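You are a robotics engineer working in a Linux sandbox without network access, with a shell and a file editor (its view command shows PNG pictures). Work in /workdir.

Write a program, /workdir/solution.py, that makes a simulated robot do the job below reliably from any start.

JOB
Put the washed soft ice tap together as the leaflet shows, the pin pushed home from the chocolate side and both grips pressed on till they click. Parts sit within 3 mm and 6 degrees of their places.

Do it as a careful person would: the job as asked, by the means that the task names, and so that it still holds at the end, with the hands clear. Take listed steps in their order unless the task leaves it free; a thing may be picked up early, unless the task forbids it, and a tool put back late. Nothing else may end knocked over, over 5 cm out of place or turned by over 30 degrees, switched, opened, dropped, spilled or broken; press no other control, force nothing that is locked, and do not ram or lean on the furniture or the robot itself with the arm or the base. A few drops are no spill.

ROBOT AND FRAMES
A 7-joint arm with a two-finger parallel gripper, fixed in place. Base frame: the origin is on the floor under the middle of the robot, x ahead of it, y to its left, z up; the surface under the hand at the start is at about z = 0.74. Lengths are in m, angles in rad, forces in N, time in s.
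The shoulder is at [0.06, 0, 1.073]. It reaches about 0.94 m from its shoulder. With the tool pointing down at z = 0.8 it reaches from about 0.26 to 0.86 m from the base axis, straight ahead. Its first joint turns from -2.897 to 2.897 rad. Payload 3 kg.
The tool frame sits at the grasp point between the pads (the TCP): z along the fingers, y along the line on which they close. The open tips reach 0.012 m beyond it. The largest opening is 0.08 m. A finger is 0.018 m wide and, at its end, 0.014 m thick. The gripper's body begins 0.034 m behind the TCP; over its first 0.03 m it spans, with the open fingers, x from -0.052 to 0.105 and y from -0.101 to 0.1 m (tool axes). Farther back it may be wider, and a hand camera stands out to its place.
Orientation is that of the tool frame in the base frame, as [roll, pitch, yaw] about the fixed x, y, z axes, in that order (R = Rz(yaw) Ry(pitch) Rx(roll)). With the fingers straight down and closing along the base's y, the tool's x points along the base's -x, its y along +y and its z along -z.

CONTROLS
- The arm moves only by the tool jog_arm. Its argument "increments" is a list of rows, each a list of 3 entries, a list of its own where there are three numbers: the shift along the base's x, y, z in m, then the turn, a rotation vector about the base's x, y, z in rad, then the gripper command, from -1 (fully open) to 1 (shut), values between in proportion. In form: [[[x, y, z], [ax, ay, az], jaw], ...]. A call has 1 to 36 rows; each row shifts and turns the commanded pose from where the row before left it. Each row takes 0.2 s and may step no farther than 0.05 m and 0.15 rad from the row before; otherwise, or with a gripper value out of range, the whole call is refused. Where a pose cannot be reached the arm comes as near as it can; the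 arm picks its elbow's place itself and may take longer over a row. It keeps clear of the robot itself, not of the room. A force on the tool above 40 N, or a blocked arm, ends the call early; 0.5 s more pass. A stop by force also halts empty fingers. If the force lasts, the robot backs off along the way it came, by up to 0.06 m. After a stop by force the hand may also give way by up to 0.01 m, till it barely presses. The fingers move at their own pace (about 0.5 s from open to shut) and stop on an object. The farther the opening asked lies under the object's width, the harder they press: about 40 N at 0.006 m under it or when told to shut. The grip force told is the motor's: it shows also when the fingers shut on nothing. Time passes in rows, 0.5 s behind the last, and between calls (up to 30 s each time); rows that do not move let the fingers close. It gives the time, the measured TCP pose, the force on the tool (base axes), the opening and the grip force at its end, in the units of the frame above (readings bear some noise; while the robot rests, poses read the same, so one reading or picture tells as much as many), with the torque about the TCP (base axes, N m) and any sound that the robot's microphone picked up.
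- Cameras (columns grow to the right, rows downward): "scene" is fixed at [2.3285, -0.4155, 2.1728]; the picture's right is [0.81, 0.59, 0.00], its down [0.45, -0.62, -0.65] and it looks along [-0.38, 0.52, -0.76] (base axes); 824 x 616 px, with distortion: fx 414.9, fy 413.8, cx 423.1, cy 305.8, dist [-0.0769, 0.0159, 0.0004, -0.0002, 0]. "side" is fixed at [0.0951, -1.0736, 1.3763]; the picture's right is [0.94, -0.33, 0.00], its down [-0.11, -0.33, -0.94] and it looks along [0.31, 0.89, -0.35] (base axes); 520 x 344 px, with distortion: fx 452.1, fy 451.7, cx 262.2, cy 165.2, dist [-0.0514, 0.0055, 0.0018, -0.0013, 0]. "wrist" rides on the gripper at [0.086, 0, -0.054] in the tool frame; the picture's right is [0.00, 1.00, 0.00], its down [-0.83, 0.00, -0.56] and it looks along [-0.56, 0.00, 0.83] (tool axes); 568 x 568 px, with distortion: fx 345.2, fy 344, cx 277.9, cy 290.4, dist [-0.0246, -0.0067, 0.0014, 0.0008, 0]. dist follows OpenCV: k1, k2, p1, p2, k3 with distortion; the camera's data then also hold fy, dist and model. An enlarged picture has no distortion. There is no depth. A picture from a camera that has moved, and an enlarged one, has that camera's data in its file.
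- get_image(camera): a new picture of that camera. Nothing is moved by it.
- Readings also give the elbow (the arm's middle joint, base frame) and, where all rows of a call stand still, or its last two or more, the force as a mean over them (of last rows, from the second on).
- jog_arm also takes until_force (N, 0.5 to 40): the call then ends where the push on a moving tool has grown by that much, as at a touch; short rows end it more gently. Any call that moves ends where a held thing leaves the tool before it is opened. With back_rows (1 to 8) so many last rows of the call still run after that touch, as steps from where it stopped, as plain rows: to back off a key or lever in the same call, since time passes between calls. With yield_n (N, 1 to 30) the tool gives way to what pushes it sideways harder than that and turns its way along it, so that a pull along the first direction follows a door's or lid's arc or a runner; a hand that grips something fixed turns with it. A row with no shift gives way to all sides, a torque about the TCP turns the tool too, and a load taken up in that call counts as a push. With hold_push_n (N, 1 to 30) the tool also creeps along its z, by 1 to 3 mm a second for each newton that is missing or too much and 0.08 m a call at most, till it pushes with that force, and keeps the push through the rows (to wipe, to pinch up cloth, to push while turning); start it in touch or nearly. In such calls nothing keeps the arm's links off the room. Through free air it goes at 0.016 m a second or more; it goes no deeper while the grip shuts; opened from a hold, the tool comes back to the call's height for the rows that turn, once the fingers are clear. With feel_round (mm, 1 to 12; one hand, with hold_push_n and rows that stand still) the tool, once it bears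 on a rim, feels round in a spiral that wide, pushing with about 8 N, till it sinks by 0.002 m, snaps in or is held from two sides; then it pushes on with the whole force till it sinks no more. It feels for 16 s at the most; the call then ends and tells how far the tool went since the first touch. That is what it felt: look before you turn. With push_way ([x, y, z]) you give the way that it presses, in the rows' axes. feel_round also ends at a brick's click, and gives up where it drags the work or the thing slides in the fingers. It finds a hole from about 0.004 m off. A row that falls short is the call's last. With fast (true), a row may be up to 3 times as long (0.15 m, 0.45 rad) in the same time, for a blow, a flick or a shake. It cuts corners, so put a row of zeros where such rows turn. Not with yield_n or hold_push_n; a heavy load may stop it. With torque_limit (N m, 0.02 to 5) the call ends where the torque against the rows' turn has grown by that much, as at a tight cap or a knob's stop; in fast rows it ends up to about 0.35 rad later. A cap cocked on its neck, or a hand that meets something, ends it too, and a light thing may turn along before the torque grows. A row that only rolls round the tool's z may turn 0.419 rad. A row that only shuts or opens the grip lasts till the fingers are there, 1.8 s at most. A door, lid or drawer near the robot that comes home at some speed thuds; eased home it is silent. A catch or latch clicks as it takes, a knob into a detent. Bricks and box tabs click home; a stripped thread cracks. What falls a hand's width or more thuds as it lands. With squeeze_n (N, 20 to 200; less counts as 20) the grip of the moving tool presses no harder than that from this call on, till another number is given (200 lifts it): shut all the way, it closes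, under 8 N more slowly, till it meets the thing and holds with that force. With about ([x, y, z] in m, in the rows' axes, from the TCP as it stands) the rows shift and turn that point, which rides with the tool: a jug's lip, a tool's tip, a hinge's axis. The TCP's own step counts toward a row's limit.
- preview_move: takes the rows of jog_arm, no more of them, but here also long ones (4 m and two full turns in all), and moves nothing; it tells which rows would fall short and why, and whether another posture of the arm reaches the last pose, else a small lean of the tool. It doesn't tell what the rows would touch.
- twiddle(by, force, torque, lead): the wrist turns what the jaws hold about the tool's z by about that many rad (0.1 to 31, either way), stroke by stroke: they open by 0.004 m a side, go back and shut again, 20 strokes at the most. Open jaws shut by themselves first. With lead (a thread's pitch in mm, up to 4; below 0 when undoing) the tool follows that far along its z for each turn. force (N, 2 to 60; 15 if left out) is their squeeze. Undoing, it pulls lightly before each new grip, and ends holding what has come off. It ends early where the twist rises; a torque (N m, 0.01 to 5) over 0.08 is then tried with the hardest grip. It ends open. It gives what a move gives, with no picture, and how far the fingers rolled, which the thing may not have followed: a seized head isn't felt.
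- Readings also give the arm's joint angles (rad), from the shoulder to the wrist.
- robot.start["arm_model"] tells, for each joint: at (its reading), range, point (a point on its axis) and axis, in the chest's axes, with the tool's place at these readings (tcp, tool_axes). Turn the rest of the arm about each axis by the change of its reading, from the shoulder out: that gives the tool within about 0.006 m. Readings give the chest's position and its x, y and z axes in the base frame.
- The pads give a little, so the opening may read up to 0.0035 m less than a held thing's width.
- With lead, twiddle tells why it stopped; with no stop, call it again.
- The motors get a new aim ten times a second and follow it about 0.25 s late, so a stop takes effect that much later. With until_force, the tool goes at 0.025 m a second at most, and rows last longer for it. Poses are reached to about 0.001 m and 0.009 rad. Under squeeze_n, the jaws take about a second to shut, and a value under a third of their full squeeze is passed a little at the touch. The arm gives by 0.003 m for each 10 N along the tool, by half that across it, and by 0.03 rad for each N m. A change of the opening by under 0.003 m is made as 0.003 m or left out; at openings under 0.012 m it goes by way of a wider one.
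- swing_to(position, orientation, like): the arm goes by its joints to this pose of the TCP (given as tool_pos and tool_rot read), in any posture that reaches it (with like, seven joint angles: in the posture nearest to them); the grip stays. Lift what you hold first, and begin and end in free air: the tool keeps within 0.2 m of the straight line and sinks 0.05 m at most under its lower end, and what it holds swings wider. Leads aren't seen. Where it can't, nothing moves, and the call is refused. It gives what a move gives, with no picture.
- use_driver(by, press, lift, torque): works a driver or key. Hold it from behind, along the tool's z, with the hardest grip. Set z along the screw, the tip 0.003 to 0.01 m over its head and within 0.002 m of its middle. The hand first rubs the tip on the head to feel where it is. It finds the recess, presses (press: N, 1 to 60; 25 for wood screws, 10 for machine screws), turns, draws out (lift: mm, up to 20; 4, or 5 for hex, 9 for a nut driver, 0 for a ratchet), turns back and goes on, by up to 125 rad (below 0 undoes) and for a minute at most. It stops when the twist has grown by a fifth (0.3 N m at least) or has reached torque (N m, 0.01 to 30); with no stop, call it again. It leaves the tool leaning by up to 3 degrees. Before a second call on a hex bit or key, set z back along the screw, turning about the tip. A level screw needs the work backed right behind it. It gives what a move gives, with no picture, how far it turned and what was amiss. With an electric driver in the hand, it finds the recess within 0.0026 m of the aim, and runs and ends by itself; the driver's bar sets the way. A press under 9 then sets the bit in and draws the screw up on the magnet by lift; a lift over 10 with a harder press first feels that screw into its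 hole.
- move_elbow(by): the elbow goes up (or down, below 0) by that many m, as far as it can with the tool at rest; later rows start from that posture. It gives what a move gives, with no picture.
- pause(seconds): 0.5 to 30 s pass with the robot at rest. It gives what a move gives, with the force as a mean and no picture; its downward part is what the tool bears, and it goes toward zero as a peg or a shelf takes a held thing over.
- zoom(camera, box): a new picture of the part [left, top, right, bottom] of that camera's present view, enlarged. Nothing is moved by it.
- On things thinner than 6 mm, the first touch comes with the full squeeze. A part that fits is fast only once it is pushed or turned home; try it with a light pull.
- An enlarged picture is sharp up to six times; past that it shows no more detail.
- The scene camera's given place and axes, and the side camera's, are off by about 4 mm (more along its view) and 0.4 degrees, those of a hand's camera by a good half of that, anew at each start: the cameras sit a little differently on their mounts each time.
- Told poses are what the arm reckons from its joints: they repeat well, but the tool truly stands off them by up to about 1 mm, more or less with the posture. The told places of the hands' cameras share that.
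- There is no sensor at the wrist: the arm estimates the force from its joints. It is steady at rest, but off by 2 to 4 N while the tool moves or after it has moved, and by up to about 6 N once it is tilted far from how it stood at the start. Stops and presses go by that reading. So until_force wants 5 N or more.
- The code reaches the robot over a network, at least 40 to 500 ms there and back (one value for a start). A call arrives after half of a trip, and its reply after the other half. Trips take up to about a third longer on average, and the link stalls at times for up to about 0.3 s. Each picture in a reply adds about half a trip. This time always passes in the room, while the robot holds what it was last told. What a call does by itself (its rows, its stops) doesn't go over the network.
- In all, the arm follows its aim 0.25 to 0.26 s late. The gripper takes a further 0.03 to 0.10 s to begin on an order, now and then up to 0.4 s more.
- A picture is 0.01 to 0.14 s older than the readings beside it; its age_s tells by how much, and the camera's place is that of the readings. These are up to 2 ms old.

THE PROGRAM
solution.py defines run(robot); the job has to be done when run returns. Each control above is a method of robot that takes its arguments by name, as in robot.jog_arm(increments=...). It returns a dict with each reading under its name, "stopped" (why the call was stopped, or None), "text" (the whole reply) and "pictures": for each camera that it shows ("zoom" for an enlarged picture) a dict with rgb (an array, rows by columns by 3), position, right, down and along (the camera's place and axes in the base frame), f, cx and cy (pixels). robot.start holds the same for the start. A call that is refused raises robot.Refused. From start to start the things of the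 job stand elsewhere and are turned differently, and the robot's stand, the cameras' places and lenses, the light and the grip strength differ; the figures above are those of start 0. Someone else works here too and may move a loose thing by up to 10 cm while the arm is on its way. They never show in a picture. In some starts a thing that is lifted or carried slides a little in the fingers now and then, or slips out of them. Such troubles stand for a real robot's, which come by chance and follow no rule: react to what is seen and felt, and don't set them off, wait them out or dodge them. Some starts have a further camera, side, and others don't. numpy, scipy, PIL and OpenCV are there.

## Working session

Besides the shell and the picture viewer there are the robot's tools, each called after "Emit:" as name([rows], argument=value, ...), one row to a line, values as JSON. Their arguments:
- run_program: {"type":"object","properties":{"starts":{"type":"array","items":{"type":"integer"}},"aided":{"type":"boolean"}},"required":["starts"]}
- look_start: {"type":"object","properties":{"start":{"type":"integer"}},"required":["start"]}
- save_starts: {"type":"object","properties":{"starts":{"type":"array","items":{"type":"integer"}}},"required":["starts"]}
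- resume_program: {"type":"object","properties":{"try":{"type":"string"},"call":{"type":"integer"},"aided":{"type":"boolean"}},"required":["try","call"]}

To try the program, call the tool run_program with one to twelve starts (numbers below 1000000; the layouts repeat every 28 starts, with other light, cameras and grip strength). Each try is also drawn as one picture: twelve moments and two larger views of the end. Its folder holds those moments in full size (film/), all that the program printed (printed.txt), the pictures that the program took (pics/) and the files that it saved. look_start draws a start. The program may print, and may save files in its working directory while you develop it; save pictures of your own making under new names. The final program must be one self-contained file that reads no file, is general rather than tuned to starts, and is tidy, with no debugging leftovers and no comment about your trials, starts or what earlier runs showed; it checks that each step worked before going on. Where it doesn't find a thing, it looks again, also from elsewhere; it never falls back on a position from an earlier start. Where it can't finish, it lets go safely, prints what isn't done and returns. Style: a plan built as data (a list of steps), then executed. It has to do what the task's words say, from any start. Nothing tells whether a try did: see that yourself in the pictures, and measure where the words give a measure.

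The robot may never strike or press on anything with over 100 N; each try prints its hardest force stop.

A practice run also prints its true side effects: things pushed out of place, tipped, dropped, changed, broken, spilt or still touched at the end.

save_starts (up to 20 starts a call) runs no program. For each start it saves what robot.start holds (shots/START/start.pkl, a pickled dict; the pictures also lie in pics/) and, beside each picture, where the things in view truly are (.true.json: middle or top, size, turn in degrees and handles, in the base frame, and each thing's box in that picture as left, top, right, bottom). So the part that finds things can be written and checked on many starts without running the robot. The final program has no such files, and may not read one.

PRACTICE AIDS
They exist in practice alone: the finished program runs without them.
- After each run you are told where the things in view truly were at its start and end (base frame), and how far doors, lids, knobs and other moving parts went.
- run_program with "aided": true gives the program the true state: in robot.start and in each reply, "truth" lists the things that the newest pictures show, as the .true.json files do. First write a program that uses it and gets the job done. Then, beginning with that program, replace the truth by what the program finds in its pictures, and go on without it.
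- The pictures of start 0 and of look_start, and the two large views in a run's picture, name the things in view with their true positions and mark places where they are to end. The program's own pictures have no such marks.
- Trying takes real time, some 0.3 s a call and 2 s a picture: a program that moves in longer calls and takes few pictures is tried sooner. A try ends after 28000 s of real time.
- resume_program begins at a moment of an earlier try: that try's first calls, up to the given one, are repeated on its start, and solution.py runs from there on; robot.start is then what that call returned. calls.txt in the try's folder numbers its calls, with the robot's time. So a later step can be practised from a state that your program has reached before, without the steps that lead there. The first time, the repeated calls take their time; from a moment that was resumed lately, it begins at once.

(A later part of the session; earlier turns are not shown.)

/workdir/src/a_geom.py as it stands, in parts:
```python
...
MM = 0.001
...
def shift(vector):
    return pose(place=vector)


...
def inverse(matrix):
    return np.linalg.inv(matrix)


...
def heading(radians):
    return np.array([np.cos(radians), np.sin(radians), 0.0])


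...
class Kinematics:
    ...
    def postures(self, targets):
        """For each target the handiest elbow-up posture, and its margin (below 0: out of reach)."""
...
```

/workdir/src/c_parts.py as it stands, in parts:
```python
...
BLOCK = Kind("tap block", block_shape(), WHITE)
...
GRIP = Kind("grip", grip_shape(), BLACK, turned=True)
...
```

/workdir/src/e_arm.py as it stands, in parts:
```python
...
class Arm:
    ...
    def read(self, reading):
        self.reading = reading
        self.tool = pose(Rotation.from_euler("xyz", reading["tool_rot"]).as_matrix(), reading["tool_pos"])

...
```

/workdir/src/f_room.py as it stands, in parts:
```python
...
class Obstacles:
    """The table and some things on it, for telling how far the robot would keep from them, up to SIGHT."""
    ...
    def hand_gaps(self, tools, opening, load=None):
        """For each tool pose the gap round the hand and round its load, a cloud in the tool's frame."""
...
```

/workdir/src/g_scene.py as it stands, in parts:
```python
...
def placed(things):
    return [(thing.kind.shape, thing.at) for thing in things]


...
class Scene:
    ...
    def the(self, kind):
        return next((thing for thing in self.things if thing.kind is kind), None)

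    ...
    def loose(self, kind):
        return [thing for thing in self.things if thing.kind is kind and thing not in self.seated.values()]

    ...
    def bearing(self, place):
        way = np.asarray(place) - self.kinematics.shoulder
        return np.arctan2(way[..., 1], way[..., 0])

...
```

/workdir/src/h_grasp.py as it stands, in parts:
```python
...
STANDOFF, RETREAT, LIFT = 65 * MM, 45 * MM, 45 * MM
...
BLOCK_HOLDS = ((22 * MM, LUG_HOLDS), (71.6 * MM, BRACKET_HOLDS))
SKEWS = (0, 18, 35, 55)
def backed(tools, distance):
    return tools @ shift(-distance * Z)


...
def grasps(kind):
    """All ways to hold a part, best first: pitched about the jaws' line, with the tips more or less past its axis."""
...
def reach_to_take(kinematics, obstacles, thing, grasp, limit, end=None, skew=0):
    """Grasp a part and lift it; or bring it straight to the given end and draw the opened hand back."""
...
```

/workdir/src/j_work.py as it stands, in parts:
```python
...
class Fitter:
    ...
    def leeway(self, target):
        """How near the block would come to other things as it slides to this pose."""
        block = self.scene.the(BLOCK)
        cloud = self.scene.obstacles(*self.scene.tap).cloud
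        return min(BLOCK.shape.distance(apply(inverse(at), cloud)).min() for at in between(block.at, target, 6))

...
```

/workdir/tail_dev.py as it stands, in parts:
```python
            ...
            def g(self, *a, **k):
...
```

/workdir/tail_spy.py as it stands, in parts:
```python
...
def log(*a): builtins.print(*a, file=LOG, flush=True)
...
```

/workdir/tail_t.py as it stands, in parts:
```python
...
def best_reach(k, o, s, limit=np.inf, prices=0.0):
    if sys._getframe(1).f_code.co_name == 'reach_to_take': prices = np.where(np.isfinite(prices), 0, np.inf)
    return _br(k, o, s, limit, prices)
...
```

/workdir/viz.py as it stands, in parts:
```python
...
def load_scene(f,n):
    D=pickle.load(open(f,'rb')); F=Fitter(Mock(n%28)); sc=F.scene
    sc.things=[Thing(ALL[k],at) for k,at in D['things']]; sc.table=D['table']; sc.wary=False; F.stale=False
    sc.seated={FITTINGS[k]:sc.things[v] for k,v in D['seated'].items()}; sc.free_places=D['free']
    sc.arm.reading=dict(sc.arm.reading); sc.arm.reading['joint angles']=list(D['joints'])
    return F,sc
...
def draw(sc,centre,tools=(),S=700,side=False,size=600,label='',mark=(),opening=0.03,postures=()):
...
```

```bash
cd /workdir && grep -n -E "^[A-Z]|-> " runs/039_start74/log.txt | grep -v -E "EXAMINE|examine|miss ->|awkward" | sed -n '1,200p' | cut -c1-170 | awk 'NR>12' | grep -v -E "^[0-9]+:(SURVEY|MEASURE|FIND_P|SEARCH|IS_HOME)" | tail -75; ls runs/039_start74
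```

```text
236:  is_home -> True
237:PICK slide the chocolate lever onto its valve cpu70
238:GRASP grasp z[ 0.   -0.5  -0.87] p[ 0.  5. 56.] c0.2 reach z[ 0.38 -0.33 -0.86] c0.7 o30 cpu72
246:LIFT reach z[ 0.38 -0.33 -0.86] c0.7 o30 [  39. -999.   -0.] cpu73
249:  lift -> True
252:PUT slide the chocolate lever onto its valve cpu73
259:INSERT slide the chocolate lever onto its valve 0.0 0.022 cpu75
263:PRESS slide the chocolate lever onto its valve 0.0 cpu75
266:  press -> 0.6
274:  is_home -> True
279:  is_home -> True
284:  is_home -> True
285:PICK push the pin home from the chocolate side cpu76
286:GRASP grasp z[0.97 0.   0.26] p[ -4.   0. -17.] c0.4 reach z[-0.16  0.2  -0.97] c0.4 o34 cpu77
294:LIFT reach z[-0.16  0.2  -0.97] c0.4 o34 [ 275. -962.   -0.] cpu77
297:  lift -> True
300:PUT push the pin home from the chocolate side cpu77
307:INSERT push the pin home from the chocolate side 0.0 0.026 cpu79
311:PRESS push the pin home from the chocolate side 0.0 cpu79
317:  press -> -0.8
325:  is_home -> True
326:PICK press a grip onto the vanilla lever cpu80
327:GRASP grasp z[ 0.  0. -1.] p[-0.  0. 19.] c0.0 reach z[ 0. -0. -1.] c0.0 o40 cpu81
335:LIFT reach z[ 0. -0. -1.] c0.0 o40 [-930.  369.   -0.] cpu81
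338:  lift -> True
341:PUT press a grip onto the vanilla lever cpu81
347:INSERT press a grip onto the vanilla lever 0.0 0.033 cpu82
351:PRESS press a grip onto the vanilla lever 0.0 cpu82
354:  press -> 0.9
361:  is_home -> True
362:PICK press a grip onto the chocolate lever cpu83
363:GRASP grasp z[ 0.26  0.   -0.97] p[-1.  0. 19.] c0.0 reach z[-0.26 -0.   -0.97] c0.1 o40 cpu83
371:LIFT reach z[-0.26 -0.   -0.97] c0.1 o40 [-991.  136.   -0.] cpu84
374:  lift -> True
377:PUT press a grip onto the chocolate lever cpu84
380:TROUBLE in put: a move ended early: the held thing left the tool; the commanded pose is now the measured one
381:RECOVER cpu84
404:PICK press a grip onto the chocolate lever cpu99
405:MAKE_WAY cpu170
406:SLIDE_BLOCK cpu174
417:  slide_block -> True
418:  make_way -> True
440:PICK press a grip onto the chocolate lever cpu189
441:MAKE_WAY cpu260
442:  make_way -> False
443:TROUBLE in pick: the grip can't be taken where it lies
444:RECOVER cpu268
466:PICK press a grip onto the chocolate lever cpu279
467:MAKE_WAY cpu342
468:  make_way -> False
469:TROUBLE in pick: the grip can't be taken where it lies
470:RECOVER cpu351
492:PICK press a grip onto the chocolate lever cpu363
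493:MAKE_WAY cpu431
494:  make_way -> False
495:TROUBLE in pick: the grip can't be taken where it lies
496:RECOVER cpu439
518:PICK press a grip onto the chocolate lever cpu452
519:MAKE_WAY cpu520
520:  make_way -> False
521:TROUBLE in pick: the grip can't be taken where it lies
522:RECOVER cpu528
544:PICK press a grip onto the chocolate lever cpu540
545:MAKE_WAY cpu607
546:  make_way -> False
547:TROUBLE in pick: the grip can't be taken where it lies
548:RECOVER cpu614
570:PICK press a grip onto the chocolate lever cpu626
571:MAKE_WAY cpu694
572:  make_way -> False
573:TROUBLE in pick: the grip can't be taken where it lies
574:RECOVER cpu703
575:PUT_BLOCK_BACK cpu703
576:SLIDE_BLOCK 0.004 cpu703
591:  slide_block -> True
calls.txt
examined.pkl
film
film.png
log.txt
pics
printed.txt
scene304.pkl
scene328.pkl
scene352.pkl
scene376.pkl
scene400.pkl
scene424.pkl
solution.py
```

```bash
cd /workdir && grep -n -E "^[A-Z]|-> " runs/039_start113/log.txt | grep -v -E "EXAMINE|examine|miss ->|awkward|SURVEY|MEASURE|FIND_P|SEARCH|IS_HOME|is_home|lift ->|^[0-9]+:LIFT" | cut -c1-170 | head -90
```

```text
60:PICK drop a valve into the vanilla bore cpu44
61:GRASP grasp z[1. 0. 0.] p[-4.  0. 72.] c0.3 reach z[ 0.01  0.   -1.  ] c0.1 o40 cpu46
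70:TROUBLE in grasp: the fingers missed the valve
71:TROUBLE in pick: the fingers missed the valve
72:RECOVER cpu46
133:PICK drop a valve into the vanilla bore cpu70
134:GRASP grasp z[ 0.71  0.   -0.71] p[-5.  0. 77.] c0.3 reach z[ 0.46  0.54 -0.71] c0.7 o40 cpu71
147:PUT drop a valve into the vanilla bore cpu71
153:INSERT drop a valve into the vanilla bore 0.0 0.032 cpu72
156:PRESS drop a valve into the vanilla bore 0.0 cpu72
160:  press -> 0.4
168:PICK drop a valve into the chocolate bore cpu73
169:GRASP grasp z[0.97 0.   0.26] p[-9.  0. 70.] c1.3 reach z[ 0.14  0.21 -0.97] c0.2 o47 askew cpu75
183:PUT drop a valve into the chocolate bore cpu77
185:TROUBLE in put: a move ended early: the held thing left the tool; the commanded pose is now the measured one
186:RECOVER cpu78
245:PICK drop a valve into the chocolate bore cpu106
246:GRASP grasp z[-0.87  0.    0.5 ] p[ 6.  0. 32.] c0.8 reach z[ 0.5   0.02 -0.87] c1.1 o80 askew cpu113
255:TROUBLE in grasp: the fingers missed the valve
256:TROUBLE in pick: the fingers missed the valve
257:RECOVER cpu113
315:PICK drop a valve into the chocolate bore cpu138
316:GRASP grasp z[-0.87  0.    0.5 ] p[8. 0. 9.] c1.7 reach z[ 0.5  -0.03 -0.86] c0.7 o80 askew cpu144
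325:TROUBLE in grasp: the fingers missed the valve
326:TROUBLE in pick: the fingers missed the valve
327:RECOVER cpu145
385:PICK drop a valve into the chocolate bore cpu171
386:TROUBLE in pick: the valve can't be taken where it lies
387:RECOVER cpu177
443:PICK drop a valve into the chocolate bore cpu200
444:MAKE_WAY cpu206
445:SLIDE_BLOCK cpu209
456:  slide_block -> True
457:  make_way -> True
515:PICK drop a valve into the chocolate bore cpu233
516:GRASP grasp z[-0.97  0.    0.26] p[ 7.  0. 12.] c1.3 reach z[ 0.23  0.14 -0.96] c0.3 o40 cpu233
529:PUT drop a valve into the chocolate bore cpu234
535:SET_DOWN 0.031 cpu235
546:PUT_BLOCK_BACK cpu237
547:SLIDE_BLOCK 0.004 cpu237
560:  slide_block -> True
615:PUT_BLOCK_BACK cpu261
616:PICK drop a valve into the chocolate bore cpu261
617:GRASP grasp z[ 0.71  0.   -0.71] p[-5.  0. 77.] c0.3 reach z[ 0.62  0.35 -0.71] c0.7 o40 cpu261
630:PUT drop a valve into the chocolate bore cpu261
636:INSERT drop a valve into the chocolate bore 0.0 0.031 cpu263
639:PRESS drop a valve into the chocolate bore 0.0 cpu263
643:  press -> 0.1
651:DRAW_NEAR cpu263
668:SLIDE_BLOCK cpu272
679:  slide_block -> True
686:  draw_near -> True
687:PICK slide the vanilla lever onto its valve cpu274
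688:GRASP grasp z[ 0.  0. -1.] p[ 0. -0. 50.] c0.0 reach z[ 0.  0. -1.] c0.0 o30 cpu274
701:PUT slide the vanilla lever onto its valve cpu275
706:INSERT slide the vanilla lever onto its valve 0.0 0.022 cpu275
709:PRESS slide the vanilla lever onto its valve 0.0 cpu275
712:  press -> -0.1
721:PICK slide the chocolate lever onto its valve cpu275
722:GRASP grasp z[ 0.  0. -1.] p[ 0. -0. 50.] c0.0 reach z[ 0. -0. -1.] c0.0 o30 cpu276
735:PUT slide the chocolate lever onto its valve cpu276
740:INSERT slide the chocolate lever onto its valve 0.0 0.022 cpu277
743:PRESS slide the chocolate lever onto its valve 0.0 cpu277
746:  press -> -0.4
765:PICK push the pin home from the chocolate side cpu278
766:GRASP grasp z[ 0.97  0.   -0.26] p[ -4.   0. -11.] c0.1 reach z[ 0.14 -0.21 -0.97] c0.2 o34 cpu286
779:PUT push the pin home from the chocolate side cpu286
784:PUT push the pin home from the chocolate side cpu287
790:INSERT push the pin home from the chocolate side 0.055 0.026 cpu288
793:PRESS push the pin home from the chocolate side 0.055 cpu288
795:  press -> 109.8
802:PRESS push the pin home from the chocolate side 0.055 cpu288
804:  press -> 109.8
811:PRESS push the pin home from the chocolate side 0.055 cpu288
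813:  press -> 109.9
820:PRESS push the pin home from the chocolate side 0.055 cpu288
822:  press -> 110.0
829:PRESS push the pin home from the chocolate side 0.055 cpu288
831:  press -> 109.7
838:PRESS push the pin home from the chocolate side 0.055 cpu288
840:  press -> 109.6
847:PRESS push the pin home from the chocolate side 0.055 cpu288
849:  press -> 109.7
855:PRESS push the pin home from the chocolate side 0.055 cpu289
857:  press -> 109.2
863:PRESS push the pin home from the chocolate side 0.055 cpu289
865:  press -> 109.5
870:PUT push the pin home from the chocolate side cpu289
876:SET_DOWN 0.026 cpu293
941:PICK push the pin home from the chocolate side cpu319
```

```bash
cd /workdir && sed -n '60,72p;168,186p;245,257p;315,327p;765,800p' runs/039_start113/log.txt | cut -c1-200; echo ======; sed -n '374,418p;575,595p' runs/039_start74/log.txt | cut -c1-200; cat viz.py
```

```text
PICK drop a valve into the vanilla bore cpu44
GRASP grasp z[1. 0. 0.] p[-4.  0. 72.] c0.3 reach z[ 0.01  0.   -1.  ] c0.1 o40 cpu46
   50 126s jog_a 1  p[320.  736.4 900.6] F[-1.6  0.6  0.4] w40.2 g0  
   51 128s swing 0  p[ 49.3 783.4 824.2] F[-3.1 -0.1  0.8] w40.2 g0  
  fit grasp q0.92 at[ 71.5 758.5 753.2] tilt90 d[-0.7 -0.8 -0.7][ 0.1  0.1 -0.2] true[-0.5  0.5 -1.2]
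   53 132s jog_a 9 {'until_force': 10} p[ 48.4 782.2 787. ] F[-2.4 -0.1  0.4] w40.2 g0  
   54 136s jog_a 20 {'until_force': 8} p[ 48.4 782.  758.2] F[-1.7 -0.7  1.4] w40.2 g0  
   55 138s jog_a 1  p[ 48.8 782.9 757.6] F[-1.7 -1.1  1.2] w0.0 g32  
   56 139s jog_a 1  p[ 48.8 782.9 757.6] F[-1.7 -1.2  1.2] w40.0 g0  
   57 141s jog_a 9  p[ 48.2 782.6 802.2] F[-2.3 -1.1 -1.5] w40.0 g0  
TROUBLE in grasp: the fingers missed the valve
TROUBLE in pick: the fingers missed the valve
RECOVER cpu46
PICK drop a valve into the chocolate bore cpu73
GRASP grasp z[0.97 0.   0.26] p[-9.  0. 70.] c1.3 reach z[ 0.14  0.21 -0.97] c0.2 o47 askew cpu75
   130 295s jog_a 1  p[358.2 628.  967.5] F[-0.1 -1.6 -0.8] w47.6 g0  
   131 299s swing 0  p[318.2 775.  865.5] F[-1.3 -0.5  2.1] w47.6 g0  
   132 300s swing 0  p[319.4 774.9 825.7] F[-1.4 -0.7  1.2] w47.6 g0  
  fit grasp q0.93 at[308.7 764.2 753.5] tilt90 d[ 0.3 -0.2 -0. ][ 0.  -0.1  0.2] true[ 0.3 -0.2 -1.5]
   134 303s jog_a 9 {'until_force': 10} p[323.6 782.  791.4] F[-0.8  0.1  1.9] w47.6 g0  
   135 308s jog_a 20 {'until_force': 8} p[328.  788.1 762.1] F[-2.5 -0.6  1.5] w47.6 g0  
   136 310s jog_a 1  p[328.1 788.2 762.5] F[-2.5 -0.6  1.6] w24.1 g44  
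LIFT reach z[ 0.14  0.21 -0.97] c0.2 o47 askew [-424.  906.   -0.] cpu75
   137 311s jog_a 4 {'until_force': 15} p[328.1 788.4 775.5] F[-3.   0.7 -0.9] w24.1 g43  
   138 314s jog_a 8 {'until_force': 15} p[328.6 788.8 806.8] F[-1.   0.3 -0.1] w24.1 g43  
  lift -> True
  fit check_hold q0.17 at[314.8 761.2 797.6] tilt91 d[-0.1 -0.1  0.4][-0.4  0.2  0. ] true[-6.8  4.8 -1.6]
  fit check_hold q0.44 at[311.8 756.3 813.5] tilt122 d[-3.1 -5.  16.3][-28.6  14.6  -1. ] true[ -3.8   9.7 -17.5]
PUT drop a valve into the chocolate bore cpu77
   140 319s swing 0  p[324.  776.9 850.4] F[-1.9  0.7  4.4] w0.0 g33 the held thing left the tool; the commanded pose is now the measured one 
TROUBLE in put: a move ended early: the held thing left the tool; the commanded pose is now the measured one
RECOVER cpu78
PICK drop a valve into the chocolate bore cpu106
GRASP grasp z[-0.87  0.    0.5 ] p[ 6.  0. 32.] c0.8 reach z[ 0.5   0.02 -0.87] c1.1 o80 askew cpu113
   190 441s jog_a 1  p[248.4 753.2 879.6] F[-1.2  0.1  1.7] w79.8 g0  
   191 446s swing 0  p[288.4 773.3 817.4] F[-1.7 -0.1  0.2] w79.8 g0  
  fit grasp q0.94 at[322.3 781.4 755. ] tilt90 d[-0.6  0.4 -0.4][0.1 0.1 0.2] true[ 1.7 -0.4 -3. ]
   193 449s jog_a 9 {'until_force': 10} p[305.1 774.1 786. ] F[-1.1 -0.2  1.7] w79.8 g0  
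   194 453s jog_a 20 {'until_force': 8} p[320.2 775.1 760.2] F[-0.9 -0.2  0.4] w79.8 g0  
   195 455s jog_a 1  p[320.1 775.3 760.6] F[-0.9 -0.3  0.4] w49.1 g43  
   196 456s jog_a 1  p[320.1 775.3 760.6] F[-0.9 -0.2  0.4] w80.0 g0  
   197 459s jog_a 9  p[297.5 774.4 799.3] F[-0.3  1.1  0.1] w80.0 g0  
TROUBLE in grasp: the fingers missed the valve
TROUBLE in pick: the fingers missed the valve
RECOVER cpu113
PICK drop a valve into the chocolate bore cpu138
GRASP grasp z[-0.87  0.    0.5 ] p[8. 0. 9.] c1.7 reach z[ 0.5  -0.03 -0.86] c0.7 o80 askew cpu144
   246 574s jog_a 1  p[299.5 699.9 943. ] F[ 0.  -1.   0.7] w80.0 g0  
   247 576s swing 0  p[280.7 759.9 819.3] F[-0.9  0.7  1.1] w80.0 g0  
  fit grasp q0.93 at[330.1 782.7 755.3] tilt90 d[-1.5  0.4 -0.5][-0.1  0.2  0. ] true[ 1.9  0.3 -3.3]
   249 579s jog_a 9 {'until_force': 10} p[297.5 759.  788.5] F[-1.2  0.4 -0.6] w80.0 g0  
   250 584s jog_a 20 {'until_force': 8} p[312.8 758.7 762.5] F[-1.6  0.9  0.7] w80.0 g0  
   251 586s jog_a 1  p[312.5 758.5 762.8] F[-1.3  0.7  0.5] w0.0 g30  
   252 587s jog_a 1  p[312.5 758.6 762.9] F[-1.3  0.7  0.5] w79.9 g0  
   253 590s jog_a 9  p[290.  759.4 802.4] F[-1.5  0.7  0.1] w79.9 g0  
TROUBLE in grasp: the fingers missed the valve
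TROUBLE in pick: the fingers missed the valve
RECOVER cpu145
PICK push the pin home from the chocolate side cpu278
GRASP grasp z[ 0.97  0.   -0.26] p[ -4.   0. -11.] c0.1 reach z[ 0.14 -0.21 -0.97] c0.2 o34 cpu286
   573 1329s jog_a 1  p[396.3 592.3 965.7] F[-1.7 -0.4  1.2] w34.2 g0  
   574 1331s swing 0  p[495.7 344.3 832.2] F[0.6 0.  0.8] w34.2 g0  
  fit grasp q0.83 at[473.1 376.7 765.6] tilt89 d[-0.  -0.1 -0.1][0.3 0.2 0.1] true[-0.1  0.3 -3.6]
   576 1334s jog_a 9 {'until_force': 10} p[500.3 336.9 797.7] F[ 1.2 -0.2  2.2] w34.2 g0  
   577 1339s jog_a 20 {'until_force': 8} p[504.4 331.9 768.5] F[-0.2 -1.1  1.3] w34.2 g0  
   578 1340s jog_a 1  p[504.4 331.9 768.5] F[-0.3 -1.2  1.2] w16.6 g43  
LIFT reach z[ 0.14 -0.21 -0.97] c0.2 o34 [ 472. -881.   -0.] cpu286
   579 1341s jog_a 4 {'until_force': 15} p[504.  331.  782.2] F[ 0.2 -0.2  1.3] w16.6 g43  
   580 1344s jog_a 8 {'until_force': 15} p[504.7 331.7 814.1] F[ 0.  -0.8  1.1] w16.6 g42  
  lift -> True
  fit check_hold q0.76 at[473.7 376.5 812.5] tilt88 d[ 0.1 -0.2  1.3][1.2 0.8 0.1] true[-0.7  0.5 -4.5]
  fit check_hold q0.86 at[473.1 377.7 809.4] tilt89 d[-0.5  1.  -1.8][0.  0.  0.1] true[-0.1 -0.7 -1.4]
PUT push the pin home from the chocolate side cpu286
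   582 1348s swing 0  p[518.4 684.5 893.9] F[-0.2 -1.3  1.4] w16.6 g42  
   583 1349s swing 0  p[518.2 684.5 854.6] F[-1.6  1.   0.8] w16.6 g43  
  fit check_hold q0.76 at[472.6 655.7 846.7] tilt93 d[ 0.   0.3 -3. ][ 1.7 -2.7 -0.1] true[-0.6 -0.7 -6.7]
  fit check_hold q0.83 at[471.  654.5 840.3] tilt96 d[-1.6 -0.9 -9.4][ 3.4 -5.4 -0. ] true[ 1.   0.5 -0.3]
PUT push the pin home from the chocolate side cpu287
   586 1351s swing 0  p[518.3 684.5 894.2] F[-0.8 -1.1  1.3] w16.6 g43  
   587 1353s swing 0  p[519.  683.2 943.5] F[-2.8 -0.7  0. ] w16.6 g44  
   588 1354s swing 0  p[519.6 683.2 853.7] F[-2.5  0.5  0.7] w16.6 g43  
  fit check_hold q0.77 at[472.6 655.8 849.7] tilt90 d[-0.1  0.2 -0.3][ 0.1 -0.2 -0.2] true[-2.6  1.2 -5.7]
  fit check_hold q0.89 at[469.1 657.  844.5] tilt93 d[-3.6  1.3 -5.5][ 1.4 -2.3 -1.6] true[ 0.9  0.  -0.5]
INSERT push the pin home from the chocolate side 0.055 0.026 cpu288
   591 1356s jog_a 3 {'until_force': 10} p[512.3 678.2 853.8] F[-2.2  0.2  0.8] w16.6 g43  
  miss -> [-0.  0.  0.]
PRESS push the pin home from the chocolate side 0.055 cpu288
   592 1359s jog_a 36 {'until_force': 8} p[509.2 675.9 853.5] F[-0.3 -0.1  1.4] w16.6 g43 stopped in row 9: the force on the tool changed by as much as was asked; the commanded pose now lies on the ro
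  press -> 109.8
   593 1360s jog_a 2  p[512.1 678.4 853.7] F[-2.3 -0.7  0.9] w16.6 g43  
  fit check_hold q0.78 at[465.2 651.  850. ] tilt90 d[ 0.   0.3 -0.1][ 0.  -0.  -0.1] true[-2.2  2.  -5. ]
  fit check_hold q0.91 at[461.8 652.5 844.9] tilt93 d[-3.4  1.7 -5.2][ 1.5 -2.3 -1.7] true[1.2 0.5 0.1]
   595 1361s jog_a 1 {'until_force': 10} p[511.3 679.5 853.9] F[-2.1 -0.7  0.9] w16.6 g43  
  miss -> [-0.  0.  0.]
======
  lift -> True
  fit check_hold q0.90 at[183.3 718.  808.1] tilt1 d[ 0.  -0.4 -0.1][-0.2  0.2  0. ] true[-0.3  1.   0.9]
  fit check_hold q0.89 at[183.3 718.  808.1] tilt1 d[-0.  -0.4 -0.1][-0.2  0.2  0. ] true[-0.3  1.   0.9]
PUT press a grip onto the chocolate lever cpu84
   244 554s swing 0  p[184.9 718.5 903.9] F[ 0.2 -2.  -1.1] w23.8 g31  
   245 556s swing 0  p[379.1 724.5 951.1] F[ 0.2 -2.  -0.1] w0.0 g20 the held thing left the tool; the commanded pose is now the measured one {'heard': 'thud'}
TROUBLE in put: a move ended early: the held thing left the tool; the commanded pose is now the measured one
RECOVER cpu84
   246 559s swing 0  p[ 292.4  526.8 1120.6] F[ 0.7 -2.1  0. ] w0.0 g21  
SURVEY cpu85
   248 560s jog_a 1  p[ 292.6  526.9 1120.3] F[ 0.3 -2.9 -0.7] w14.0 g0  
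   249 562s swing 0  p[ 368.9  485.4 1119.7] F[ 0.1 -1.4  1.3] w14.0 g0  
   251 564s swing 0  p[  86.6  575.  1120.4] F[ 0.  -2.5  1. ] w14.0 g0  
   253 568s swing 0  p[ 505.4  364.3 1119.7] F[ 1.2 -2.5  1.2] w14.0 g0  
MEASURE_BLOCK cpu90
   255 574s swing 0  p[378.2 662.1 970.6] F[ 0.2 -1.5 -0.3] w14.0 g0  
   257 581s swing 0  p[434.2 716.5 971.2] F[ 0.9 -1.6 -0.6] w14.0 g0  
   259 588s swing 0  p[379.5 716.2 971.1] F[ 0.8 -1.1  0.6] w14.0 g0  
   261 591s swing 0  p[339.9 620.8 983.2] F[-0.1  0.3  2.3] w14.0 g0  
   262 592s swing 0  p[339.6 621.5 943.3] F[-1.1 -1.4  2.4] w14.0 g0  
   264 594s swing 0  p[358.1 640.  959.7] F[ 0.2 -1.5 -1.3] w14.0 g0  
FIND_PARTS cpu95
EXAMINE grip [371. 790. 751.] cpu97
   266 603s swing 0  p[300.7 720.  978.5] F[ 1.6 -2.3  1.7] w14.0 g0  
   267 604s swing 0  p[300.6 720.2 939.7] F[ 0.1 -1.2  0.4] w14.0 g0  
  fit recognise q0.93 at[367.9 791.8 751. ] tilt87 d[ 0.3 -0.9  0.2][-2.1  1.6 -2.9] true[0.1 1.2 1. ]
   269 610s swing 0  p[375.5 800.3 965.7] F[-0.9 -2.3  0.1] w14.0 g0  
  fit recognise q0.77 at[368.5 792.6 750. ] tilt88 d[ 0.9 -0.2 -0.8][-2.   1.5 -2.8] true[-0.5  0.4  2. ]
  examine -> grip
SEARCH_FARTHER cpu99
PICK press a grip onto the chocolate lever cpu99
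MAKE_WAY cpu170
SLIDE_BLOCK cpu174
   271 642s jog_a 1  p[375.2 800.4 965.7] F[-1.  -2.3  0.1] w77.8 g0  
   272 648s swing 0  p[355.4 636.6 969.4] F[1.  0.1 1.8] w77.8 g0  
   273 649s swing 0  p[355.6 637.3 879.7] F[ 0.8 -1.3  1.7] w77.8 g0  
  fit check_block q0.83 at[406.4 689.5 798.6] tilt0 d[-0.2 -0.2  0.1][ 0.  -0.   0.1] true[-0.4  0.5  1.4]
   275 652s jog_a 9 {'until_force': 10} p[363.2 644.7 847.3] F[ 1.2 -1.2  0.4] w77.8 g0  
   276 657s jog_a 20 {'until_force': 8} p[371.3 652.5 819.3] F[-2.1 -1.9  2.1] w77.8 g0  
   277 658s jog_a 1  p[371.2 652.5 819.3] F[-2.2 -0.7  4.9] w72.0 g31  
   278 663s jog_a 35 {'until_force': 28} p[353.9 623.  818. ] F[-16.4   3.5   0.3] w9.0 g3 stopped in row 19: the held thing left the tool; the commanded pose is now the measured one {'stopped in row 
   279 665s jog_a 1  p[356.7 620.6 816.9] F[-0.8 -0.8  0.5] w77.4 g0  
   280 667s jog_a 9  p[352.6 609.5 861.2] F[0.6 0.3 1. ] w77.4 g0  
  slide_block -> True
  make_way -> True
PUT_BLOCK_BACK cpu703
SLIDE_BLOCK 0.004 cpu703
   425 1158s jog_a 1  p[365.4 787.3 900.9] F[-0.1 -0.3  1.2] w77.8 g0  
   426 1160s swing 0  p[343.2 731.5 980.5] F[1.2 0.3 0.3] w77.8 g0  
   427 1165s swing 0  p[381.7 593.  918.9] F[-0.5 -1.1  2. ] w77.8 g0  
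   428 1166s swing 0  p[381.6 593.5 879.8] F[-1.6 -0.1  2.7] w77.8 g0  
  fit check_block q0.78 at[415.1 659.2 798.2] tilt0 d[-0.3  0.3  0.2][ 0. -0.  0.] true[-0.1 -0.2  1.8]
   430 1169s jog_a 9 {'until_force': 10} p[387.2 604.5 847.2] F[-2.3 -1.5  2. ] w77.8 g0  
   431 1174s jog_a 20 {'until_force': 8} p[391.2 613.3 818.2] F[-0.2 -1.9  2.6] w77.8 g0  
   432 1175s jog_a 1  p[391.7 613.2 818. ] F[-1.3 -3.2  1.4] w72.0 g32  
   433 1176s jog_a 1  p[391.7 613.3 818. ] F[ 0.3  1.  -5.6] w72.0 g31  
   434 1179s jog_a 23 {'until_force': 28} p[380.4 631.2 819.5] F[-3.7 -3.5  1.8] w72.0 g31 stopped in row 13: the force on the tool changed by as much as was asked; the commanded pose now lies on the 
   435 1180s jog_a 1  p[380.5 631.3 819.5] F[-6.1 -4.1  1.3] w72.0 g32  
   436 1181s jog_a 1  p[380.4 631.3 819.5] F[-3.5 -1.4  2.9] w72.0 g31  
   437 1182s jog_a 1  p[381.4 630.7 819.8] F[-0.3 -0.5  2.7] w77.8 g0  
   438 1185s jog_a 9  p[372.2 617.5 861.6] F[-0.1 -1.   0. ] w77.8 g0  
  slide_block -> True
   439 1188s swing 0  p[ 319.7  513.5 1119.2] F[ 0.  -2.1  1.1] w77.8 g0  
from dev import *
ALL={k.name:k for k in (*FIXTURES,*PARTS)}
def load_scene(f,n):
    D=pickle.load(open(f,'rb')); F=Fitter(Mock(n%28)); sc=F.scene
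    sc.things=[Thing(ALL[k],at) for k,at in D['things']]; sc.table=D['table']; sc.wary=False; F.stale=False
    sc.seated={FITTINGS[k]:sc.things[v] for k,v in D['seated'].items()}; sc.free_places=D['free']
    sc.arm.reading=dict(sc.arm.reading); sc.arm.reading['joint angles']=list(D['joints'])
    return F,sc
def hand_solids(opening):
    out=[s.corners+Y*opening/2 for s in FINGER]; out+=[c*(1,-1,1) for c in out]; return out+[s.corners for s in PALM]
def draw(sc,centre,tools=(),S=700,side=False,size=600,label='',mark=(),opening=0.03,postures=()):
    im=np.full((size,size,3),255,np.uint8); R=spin(Z,-np.degrees(sc.bearing(centre)))
    def px(p):
        c=apply(R,np.atleast_2d(p)-centre)
        return (np.c_[size/2+c[:,0]*S,size*0.7-c[:,2]*S] if side else np.c_[size/2-c[:,1]*S,size/2-c[:,0]*S]).astype(np.int32)
    for t in sc.things:
        for so in t.kind.shape.solids: cv2.polylines(im,[cv2.convexHull(px(apply(t.at,so.corners)))],True,(0,0,255) if t in mark else (0,0,0),1)
    for T in tools:
        for c in hand_solids(opening): cv2.polylines(im,[cv2.convexHull(px(apply(T,c)))],True,(255,0,0),1)
    for q in postures: cv2.polylines(im,[px(sc.kinematics.forward(q)[1][0])],False,(0,150,0),2)
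    cv2.putText(im,label,(5,size-10),0,0.7,(255,0,0),2); return im
```

```bash
cd /workdir && grep -n -A4 "EXAMINE valve" runs/039_start113/log.txt | sed -n '1,40p' | grep -E "EXAMINE|fit" | cut -c1-160; cat > t71.py <<'E'
import glob,re,numpy as np
rows=[]
for f in sorted(glob.glob('runs/0[23]*/log.txt')):
    if int(f[5:8])<25: continue
    L=open(f).read().split('\n'); kind=None
    for i,l in enumerate(L):
        if l.startswith(('PICK','PUT ','PUSH')):
            kind='pin' if 'pin' in l else 'grip' if 'a grip' in l else 'lever' if 'slide the' in l else 'valve'
        if l.startswith('  fit check_hold') and i+1<len(L) and L[i+1].startswith('  fit check_hold') and 'true' in l and 'true' in L[i+1]:
            def p(l):
                q=float(re.search(r'q([\d.]+)',l).group(1)); t=np.array(re.search(r'true\[(.*?)\]',l).group(1).split(),float); at=np.array(re.search(r'at\[(.*?)\]',l).group(1).split(),float)
                return q,t,at
            a,b=p(l),p(L[i+1]); rows.append((kind,a[0],b[0],a[1],b[1],np.linalg.norm(a[2]-b[2]),f[5:-8],i))
for kind in ('valve','lever','pin','grip'):
    R=[r for r in rows if r[0]==kind]
    off=np.median([r[3] for r in R if r[1]>0.85],0)
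    print(kind,len(R),'offset',off.round(1))
    for lo,hi in ((-1,0.02),(0.02,0.05),(0.05,0.08),(0.08,0.12),(0.12,0.18),(0.18,1)):
        for qlo,qhi in ((0.55,0.8),(0.8,1.01)):
            S=[r for r in R if lo<r[2]-r[1]<=hi and qlo<=r[2]<qhi and r[5]>1.5]
            if S:
                e1=np.array([np.linalg.norm(r[3]-off) for r in S]); e2=np.array([np.linalg.norm(r[4]-off) for r in S])
                print(f'  gain {lo}..{hi} q2 {qlo}: n{len(S)} e1 med {np.median(e1):.1f} e2 med {np.median(e2):.1f} second better by>1: {np.sum(e2<e1-1)} worse by>1: {np.sum(e2>e1+1)}')
E
python3 t71.py
```

```text
45:EXAMINE valve [ 70. 755. 759.] cpu41
48-  fit recognise q0.90 at[ 71.8 759.5 753.5] tilt90 d[ 2.2 -1.8  0.4][-1.1  1.  -1.2] true[-0.8 -0.5 -1.5]
52:EXAMINE valve [310. 763. 753.] cpu43
54-  fit recognise q0.89 at[308.5 764.5 753.1] tilt90 d[-1.   1.2  0. ][ 0.2  0.3 -0. ] true[ 0.5 -0.5 -1.1]
86:EXAMINE valve [309. 764. 753.] cpu57
88-  fit recognise q0.90 at[308.4 764.5 753.7] tilt90 d[-0.3  0.1  0.4][ 0.2  0.3 -0. ] true[ 0.6 -0.5 -1.7]
126:EXAMINE valve [102. 795. 753.] cpu68
128-  fit recognise q0.89 at[100.9 796.2 753.7] tilt90 d[-0.8  1.   0.5][0.2 0.3 4.4] true[ 0.1 -0.2 -1.7]
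130-  fit recognise q0.87 at[101.  796.3 753.5] tilt90 d[-0.6  1.   0.3][0.3 0.3 4.4] true[-0.  -0.3 -1.5]
235:EXAMINE valve [322. 783. 755.] cpu104
238-  fit recognise q0.92 at[323.4 780.7 755.4] tilt90 d[1.8 0.5 0.4][ 0.1 -0.3  1.9] true[ 0.6  0.3 -3.4]
306:EXAMINE valve [338. 791. 755.] cpu137
309-  fit recognise q0.93 at[331.9 782.2 755.9] tilt90 d[ 0.3 -0.1  0.5][-0.1 -0.7 -3.4] true[ 0.1  0.8 -3.9]
376:EXAMINE valve [377. 783. 756.] cpu169
378-  fit recognise q0.91 at[368.2 779.1 756. ] tilt90 d[-0.3 -1.   0.5][0.7 0.4 3.2] true[ 0.8 -0.1 -4. ]
valve 556 offset [ 0.  -0.1  0.1]
  gain -1..0.02 q2 0.55: n1 e1 med 1.3 e2 med 4.2 second better by>1: 0 worse by>1: 1
  gain 0.02..0.05 q2 0.55: n1 e1 med 1.1 e2 med 3.7 second better by>1: 0 worse by>1: 1
  gain 0.02..0.05 q2 0.8: n1 e1 med 1.3 e2 med 0.9 second better by>1: 0 worse by>1: 0
  gain 0.08..0.12 q2 0.55: n1 e1 med 26.6 e2 med 30.8 second better by>1: 0 worse by>1: 1
  gain 0.18..1 q2 0.55: n2 e1 med 13.0 e2 med 13.7 second better by>1: 1 worse by>1: 1
  gain 0.18..1 q2 0.8: n13 e1 med 4.0 e2 med 0.9 second better by>1: 13 worse by>1: 0
lever 587 offset [ 0.1 -0.1  0.1]
  gain -1..0.02 q2 0.55: n3 e1 med 1.0 e2 med 2.0 second better by>1: 0 worse by>1: 1
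  gain -1..0.02 q2 0.8: n9 e1 med 0.8 e2 med 2.4 second better by>1: 0 worse by>1: 7
  gain 0.02..0.05 q2 0.8: n11 e1 med 1.2 e2 med 2.1 second better by>1: 1 worse by>1: 7
  gain 0.08..0.12 q2 0.8: n1 e1 med 1.7 e2 med 1.5 second better by>1: 0 worse by>1: 0
  gain 0.12..0.18 q2 0.8: n1 e1 med 1.7 e2 med 1.3 second better by>1: 0 worse by>1: 0
  gain 0.18..1 q2 0.55: n1 e1 med 9.1 e2 med 2.1 second better by>1: 1 worse by>1: 0
  gain 0.18..1 q2 0.8: n15 e1 med 10.6 e2 med 1.5 second better by>1: 13 worse by>1: 0
pin 257 offset [0.  0.  0.1]
  gain -1..0.02 q2 0.55: n12 e1 med 2.3 e2 med 3.3 second better by>1: 2 worse by>1: 5
  gain -1..0.02 q2 0.8: n10 e1 med 1.4 e2 med 2.0 second better by>1: 0 worse by>1: 3
  gain 0.02..0.05 q2 0.55: n2 e1 med 1.6 e2 med 1.6 second better by>1: 0 worse by>1: 0
  gain 0.02..0.05 q2 0.8: n13 e1 med 1.3 e2 med 2.1 second better by>1: 0 worse by>1: 4
  gain 0.05..0.08 q2 0.55: n6 e1 med 3.9 e2 med 1.8 second better by>1: 5 worse by>1: 1
  gain 0.05..0.08 q2 0.8: n4 e1 med 4.3 e2 med 1.3 second better by>1: 3 worse by>1: 0
  gain 0.08..0.12 q2 0.8: n8 e1 med 5.2 e2 med 1.6 second better by>1: 8 worse by>1: 0
  gain 0.12..0.18 q2 0.55: n1 e1 med 1.8 e2 med 0.2 second better by>1: 1 worse by>1: 0
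  gain 0.12..0.18 q2 0.8: n8 e1 med 5.0 e2 med 1.4 second better by>1: 6 worse by>1: 1
  gain 0.18..1 q2 0.55: n2 e1 med 6.2 e2 med 4.3 second better by>1: 2 worse by>1: 0
  gain 0.18..1 q2 0.8: n1 e1 med 2.4 e2 med 1.3 second better by>1: 1 worse by>1: 0
grip 528 offset [ 0.1  0.3 -0.5]
  gain -1..0.02 q2 0.55: n13 e1 med 1.1 e2 med 2.2 second better by>1: 0 worse by>1: 8
  gain -1..0.02 q2 0.8: n8 e1 med 0.9 e2 med 2.3 second better by>1: 0 worse by>1: 6
  gain 0.02..0.05 q2 0.8: n4 e1 med 1.4 e2 med 2.4 second better by>1: 0 worse by>1: 2
  gain 0.05..0.08 q2 0.55: n1 e1 med 1.3 e2 med 11.1 second better by>1: 0 worse by>1: 1
  gain 0.05..0.08 q2 0.8: n3 e1 med 1.2 e2 med 2.2 second better by>1: 0 worse by>1: 2
  gain 0.08..0.12 q2 0.55: n1 e1 med 0.9 e2 med 6.4 second better by>1: 0 worse by>1: 1
  gain 0.08..0.12 q2 0.8: n13 e1 med 0.9 e2 med 1.6 second better by>1: 0 worse by>1: 5
  gain 0.12..0.18 q2 0.55: n4 e1 med 5.2 e2 med 5.7 second better by>1: 1 worse by>1: 3
  gain 0.12..0.18 q2 0.8: n4 e1 med 1.1 e2 med 1.5 second better by>1: 0 worse by>1: 1
  gain 0.18..1 q2 0.55: n4 e1 med 1.7 e2 med 4.5 second better by>1: 0 worse by>1: 3
  gain 0.18..1 q2 0.8: n7 e1 med 3.9 e2 med 1.5 second better by>1: 7 worse by>1: 0
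```

```bash
cd /workdir && cat > t72.py <<'E'
from viz import *
F,sc=load_scene('runs/039_start74/scene304.pkl',74)
part=sc.loose(GRIP)[0]; print(part.middle, part.at[:3,2], sc.the(BLOCK).at[:3,3])
place=sc.the(BLOCK).at
around = sc.obstacles(part, *sc.tap)
t0=time.time()
takes = list(itertools.islice(((grasp, skew) for skew in SKEWS for grasp in grasps(part.kind) if reach_to_take(F.kinematics, around, part, grasp, np.inf, skew=skew)), 30))
print(len(takes), time.time()-t0, [(round(g.cost,1),s) for g,s in takes])
for distance, side in itertools.product((0.07, 0.1, 0.14, 0.18), (0, -0.4, 0.4, -0.8, 0.8)):
    move = shift(-distance * heading(sc.bearing(place[:3, 3]) + side))
    moved = [(shape, move @ at) for shape, at in placed(sc.tap)]
    obstacles = Obstacles(sc.table, around.things + moved)
    rs=[reach_to_take(F.kinematics, obstacles, part, grasp, np.inf, skew=skew) for grasp, skew in takes]
    hold=[]
    for width, holds in BLOCK_HOLDS:
        tools, ends, opening = place @ holds, move@place @ holds, width + 6 * MM
        usable = sc.obstacles(*sc.tap).hand_gaps(ends, opening) > 2 * MM
        usable &= F.kinematics.postures(ends)[1] > 0.03
        stages = [(opening, backed(tools, share * STANDOFF), None) for share in (0, 1, 0.4)]
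        r = best_reach(F.kinematics, sc.obstacles(), stages, prices=np.where(usable, 100 * holds[:, 2, 3], np.inf))
        hold.append(r and (inverse(place)@r.tool)[:3,3].round(3)*1000)
    print(distance,side,round(np.linalg.norm((move @ place)[:2, 3]),2),round(F.leeway(move@place)*1000),[round(r.cost,1) for r in rs if r][:5],hold)
cv2.imwrite('v/c.png',draw(sc,sc.the(BLOCK).middle,S=1100,size=700,mark=[part]))
E
python3 t72.py
```

```text
[0.37 0.79 0.75] [-0.54 -0.84  0.04] [0.42 0.66 0.74]
30 1.5761184692382812 [(np.float64(0.1), 0), (np.float64(0.1), 0), (np.float64(0.1), 0), (np.float64(0.3), 0), (np.float64(0.3), 0), (np.float64(0.3), 0), (np.float64(0.4), 0), (np.float64(0.4), 0), (np.float64(0.4), 0), (np.float64(0.6), 0), (np.float64(0.6), 0), (np.float64(0.6), 0), (np.float64(0.8), 0), (np.float64(0.9), 0), (np.float64(0.9), 0), (np.float64(1.1), 0), (np.float64(1.2), 0), (np.float64(1.2), 0), (np.float64(1.8), 0), (np.float64(1.9), 0), (np.float64(1.9), 0), (np.float64(2.1), 0), (np.float64(2.2), 0), (np.float64(2.2), 0), (np.float64(0.1), 18), (np.float64(0.1), 18), (np.float64(0.1), 18), (np.float64(0.3), 18), (np.float64(0.3), 18), (np.float64(0.3), 18)]
0.07 0 0.71 -3 [np.float64(0.4), np.float64(0.4)] [None, array([-0., 51., 80.])]
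0.07 -0.4 0.71 16 [] [None, array([-0., 51., 80.])]
0.07 0.4 0.72 -3 [np.float64(0.5), np.float64(0.2), np.float64(0.2), np.float64(0.1), np.float64(1.2)] [None, array([-0., 51., 80.])]
0.07 -0.8 0.73 19 [] [None, array([-0., 51., 80.])]
0.07 0.8 0.74 -5 [np.float64(0.5), np.float64(0.5), np.float64(0.2), np.float64(0.2), np.float64(0.6)] [None, array([-0., 51., 80.])]
0.1 0 0.68 -4 [] [None, array([-0., 51., 80.])]
0.1 -0.4 0.69 15 [] [None, array([-0., 51., 80.])]
0.1 0.4 0.69 -4 [np.float64(0.5), np.float64(0.2), np.float64(0.6), np.float64(0.2), np.float64(0.1)] [None, array([-0., 51., 80.])]
0.1 -0.8 0.71 14 [] [None, array([-0., 51., 80.])]
0.1 0.8 0.72 -5 [np.float64(0.5), np.float64(0.5), np.float64(0.2), np.float64(0.2), np.float64(0.6)] [None, array([-0., 51., 80.])]
0.14 0 0.64 -5 [np.float64(1.2), np.float64(1.2), np.float64(1.2), np.float64(1.2), np.float64(0.4)] [None, array([-0., 51., 80.])]
0.14 -0.4 0.65 16 [] [None, array([-0., 51., 80.])]
0.14 0.4 0.66 -5 [np.float64(0.5), np.float64(0.5), np.float64(0.2), np.float64(0.2), np.float64(0.6)] [None, array([-0., 51., 80.])]
0.14 -0.8 0.68 -1 [] [None, array([-0., 51., 80.])]
0.14 0.8 0.7 -6 [np.float64(0.5), np.float64(0.9), np.float64(0.5), np.float64(0.5), np.float64(0.2)] [None, array([-0., 51., 80.])]
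0.18 0 0.6 -5 [np.float64(0.5), np.float64(0.5), np.float64(0.2), np.float64(0.2), np.float64(0.6)] [None, array([-0., 51., 80.])]
0.18 -0.4 0.61 16 [] [None, array([-0., 51., 80.])]
0.18 0.4 0.62 -5 [np.float64(0.5), np.float64(0.5), np.float64(0.2), np.float64(0.2), np.float64(0.6)] [None, array([-0., 51., 80.])]
0.18 -0.8 0.66 -5 [] [None, array([-0., 51., 80.])]
0.18 0.8 0.68 -5 [np.float64(0.5), np.float64(0.9), np.float64(0.5), np.float64(0.5), np.float64(0.2)] [None, array([-0., 51., 80.])]
```

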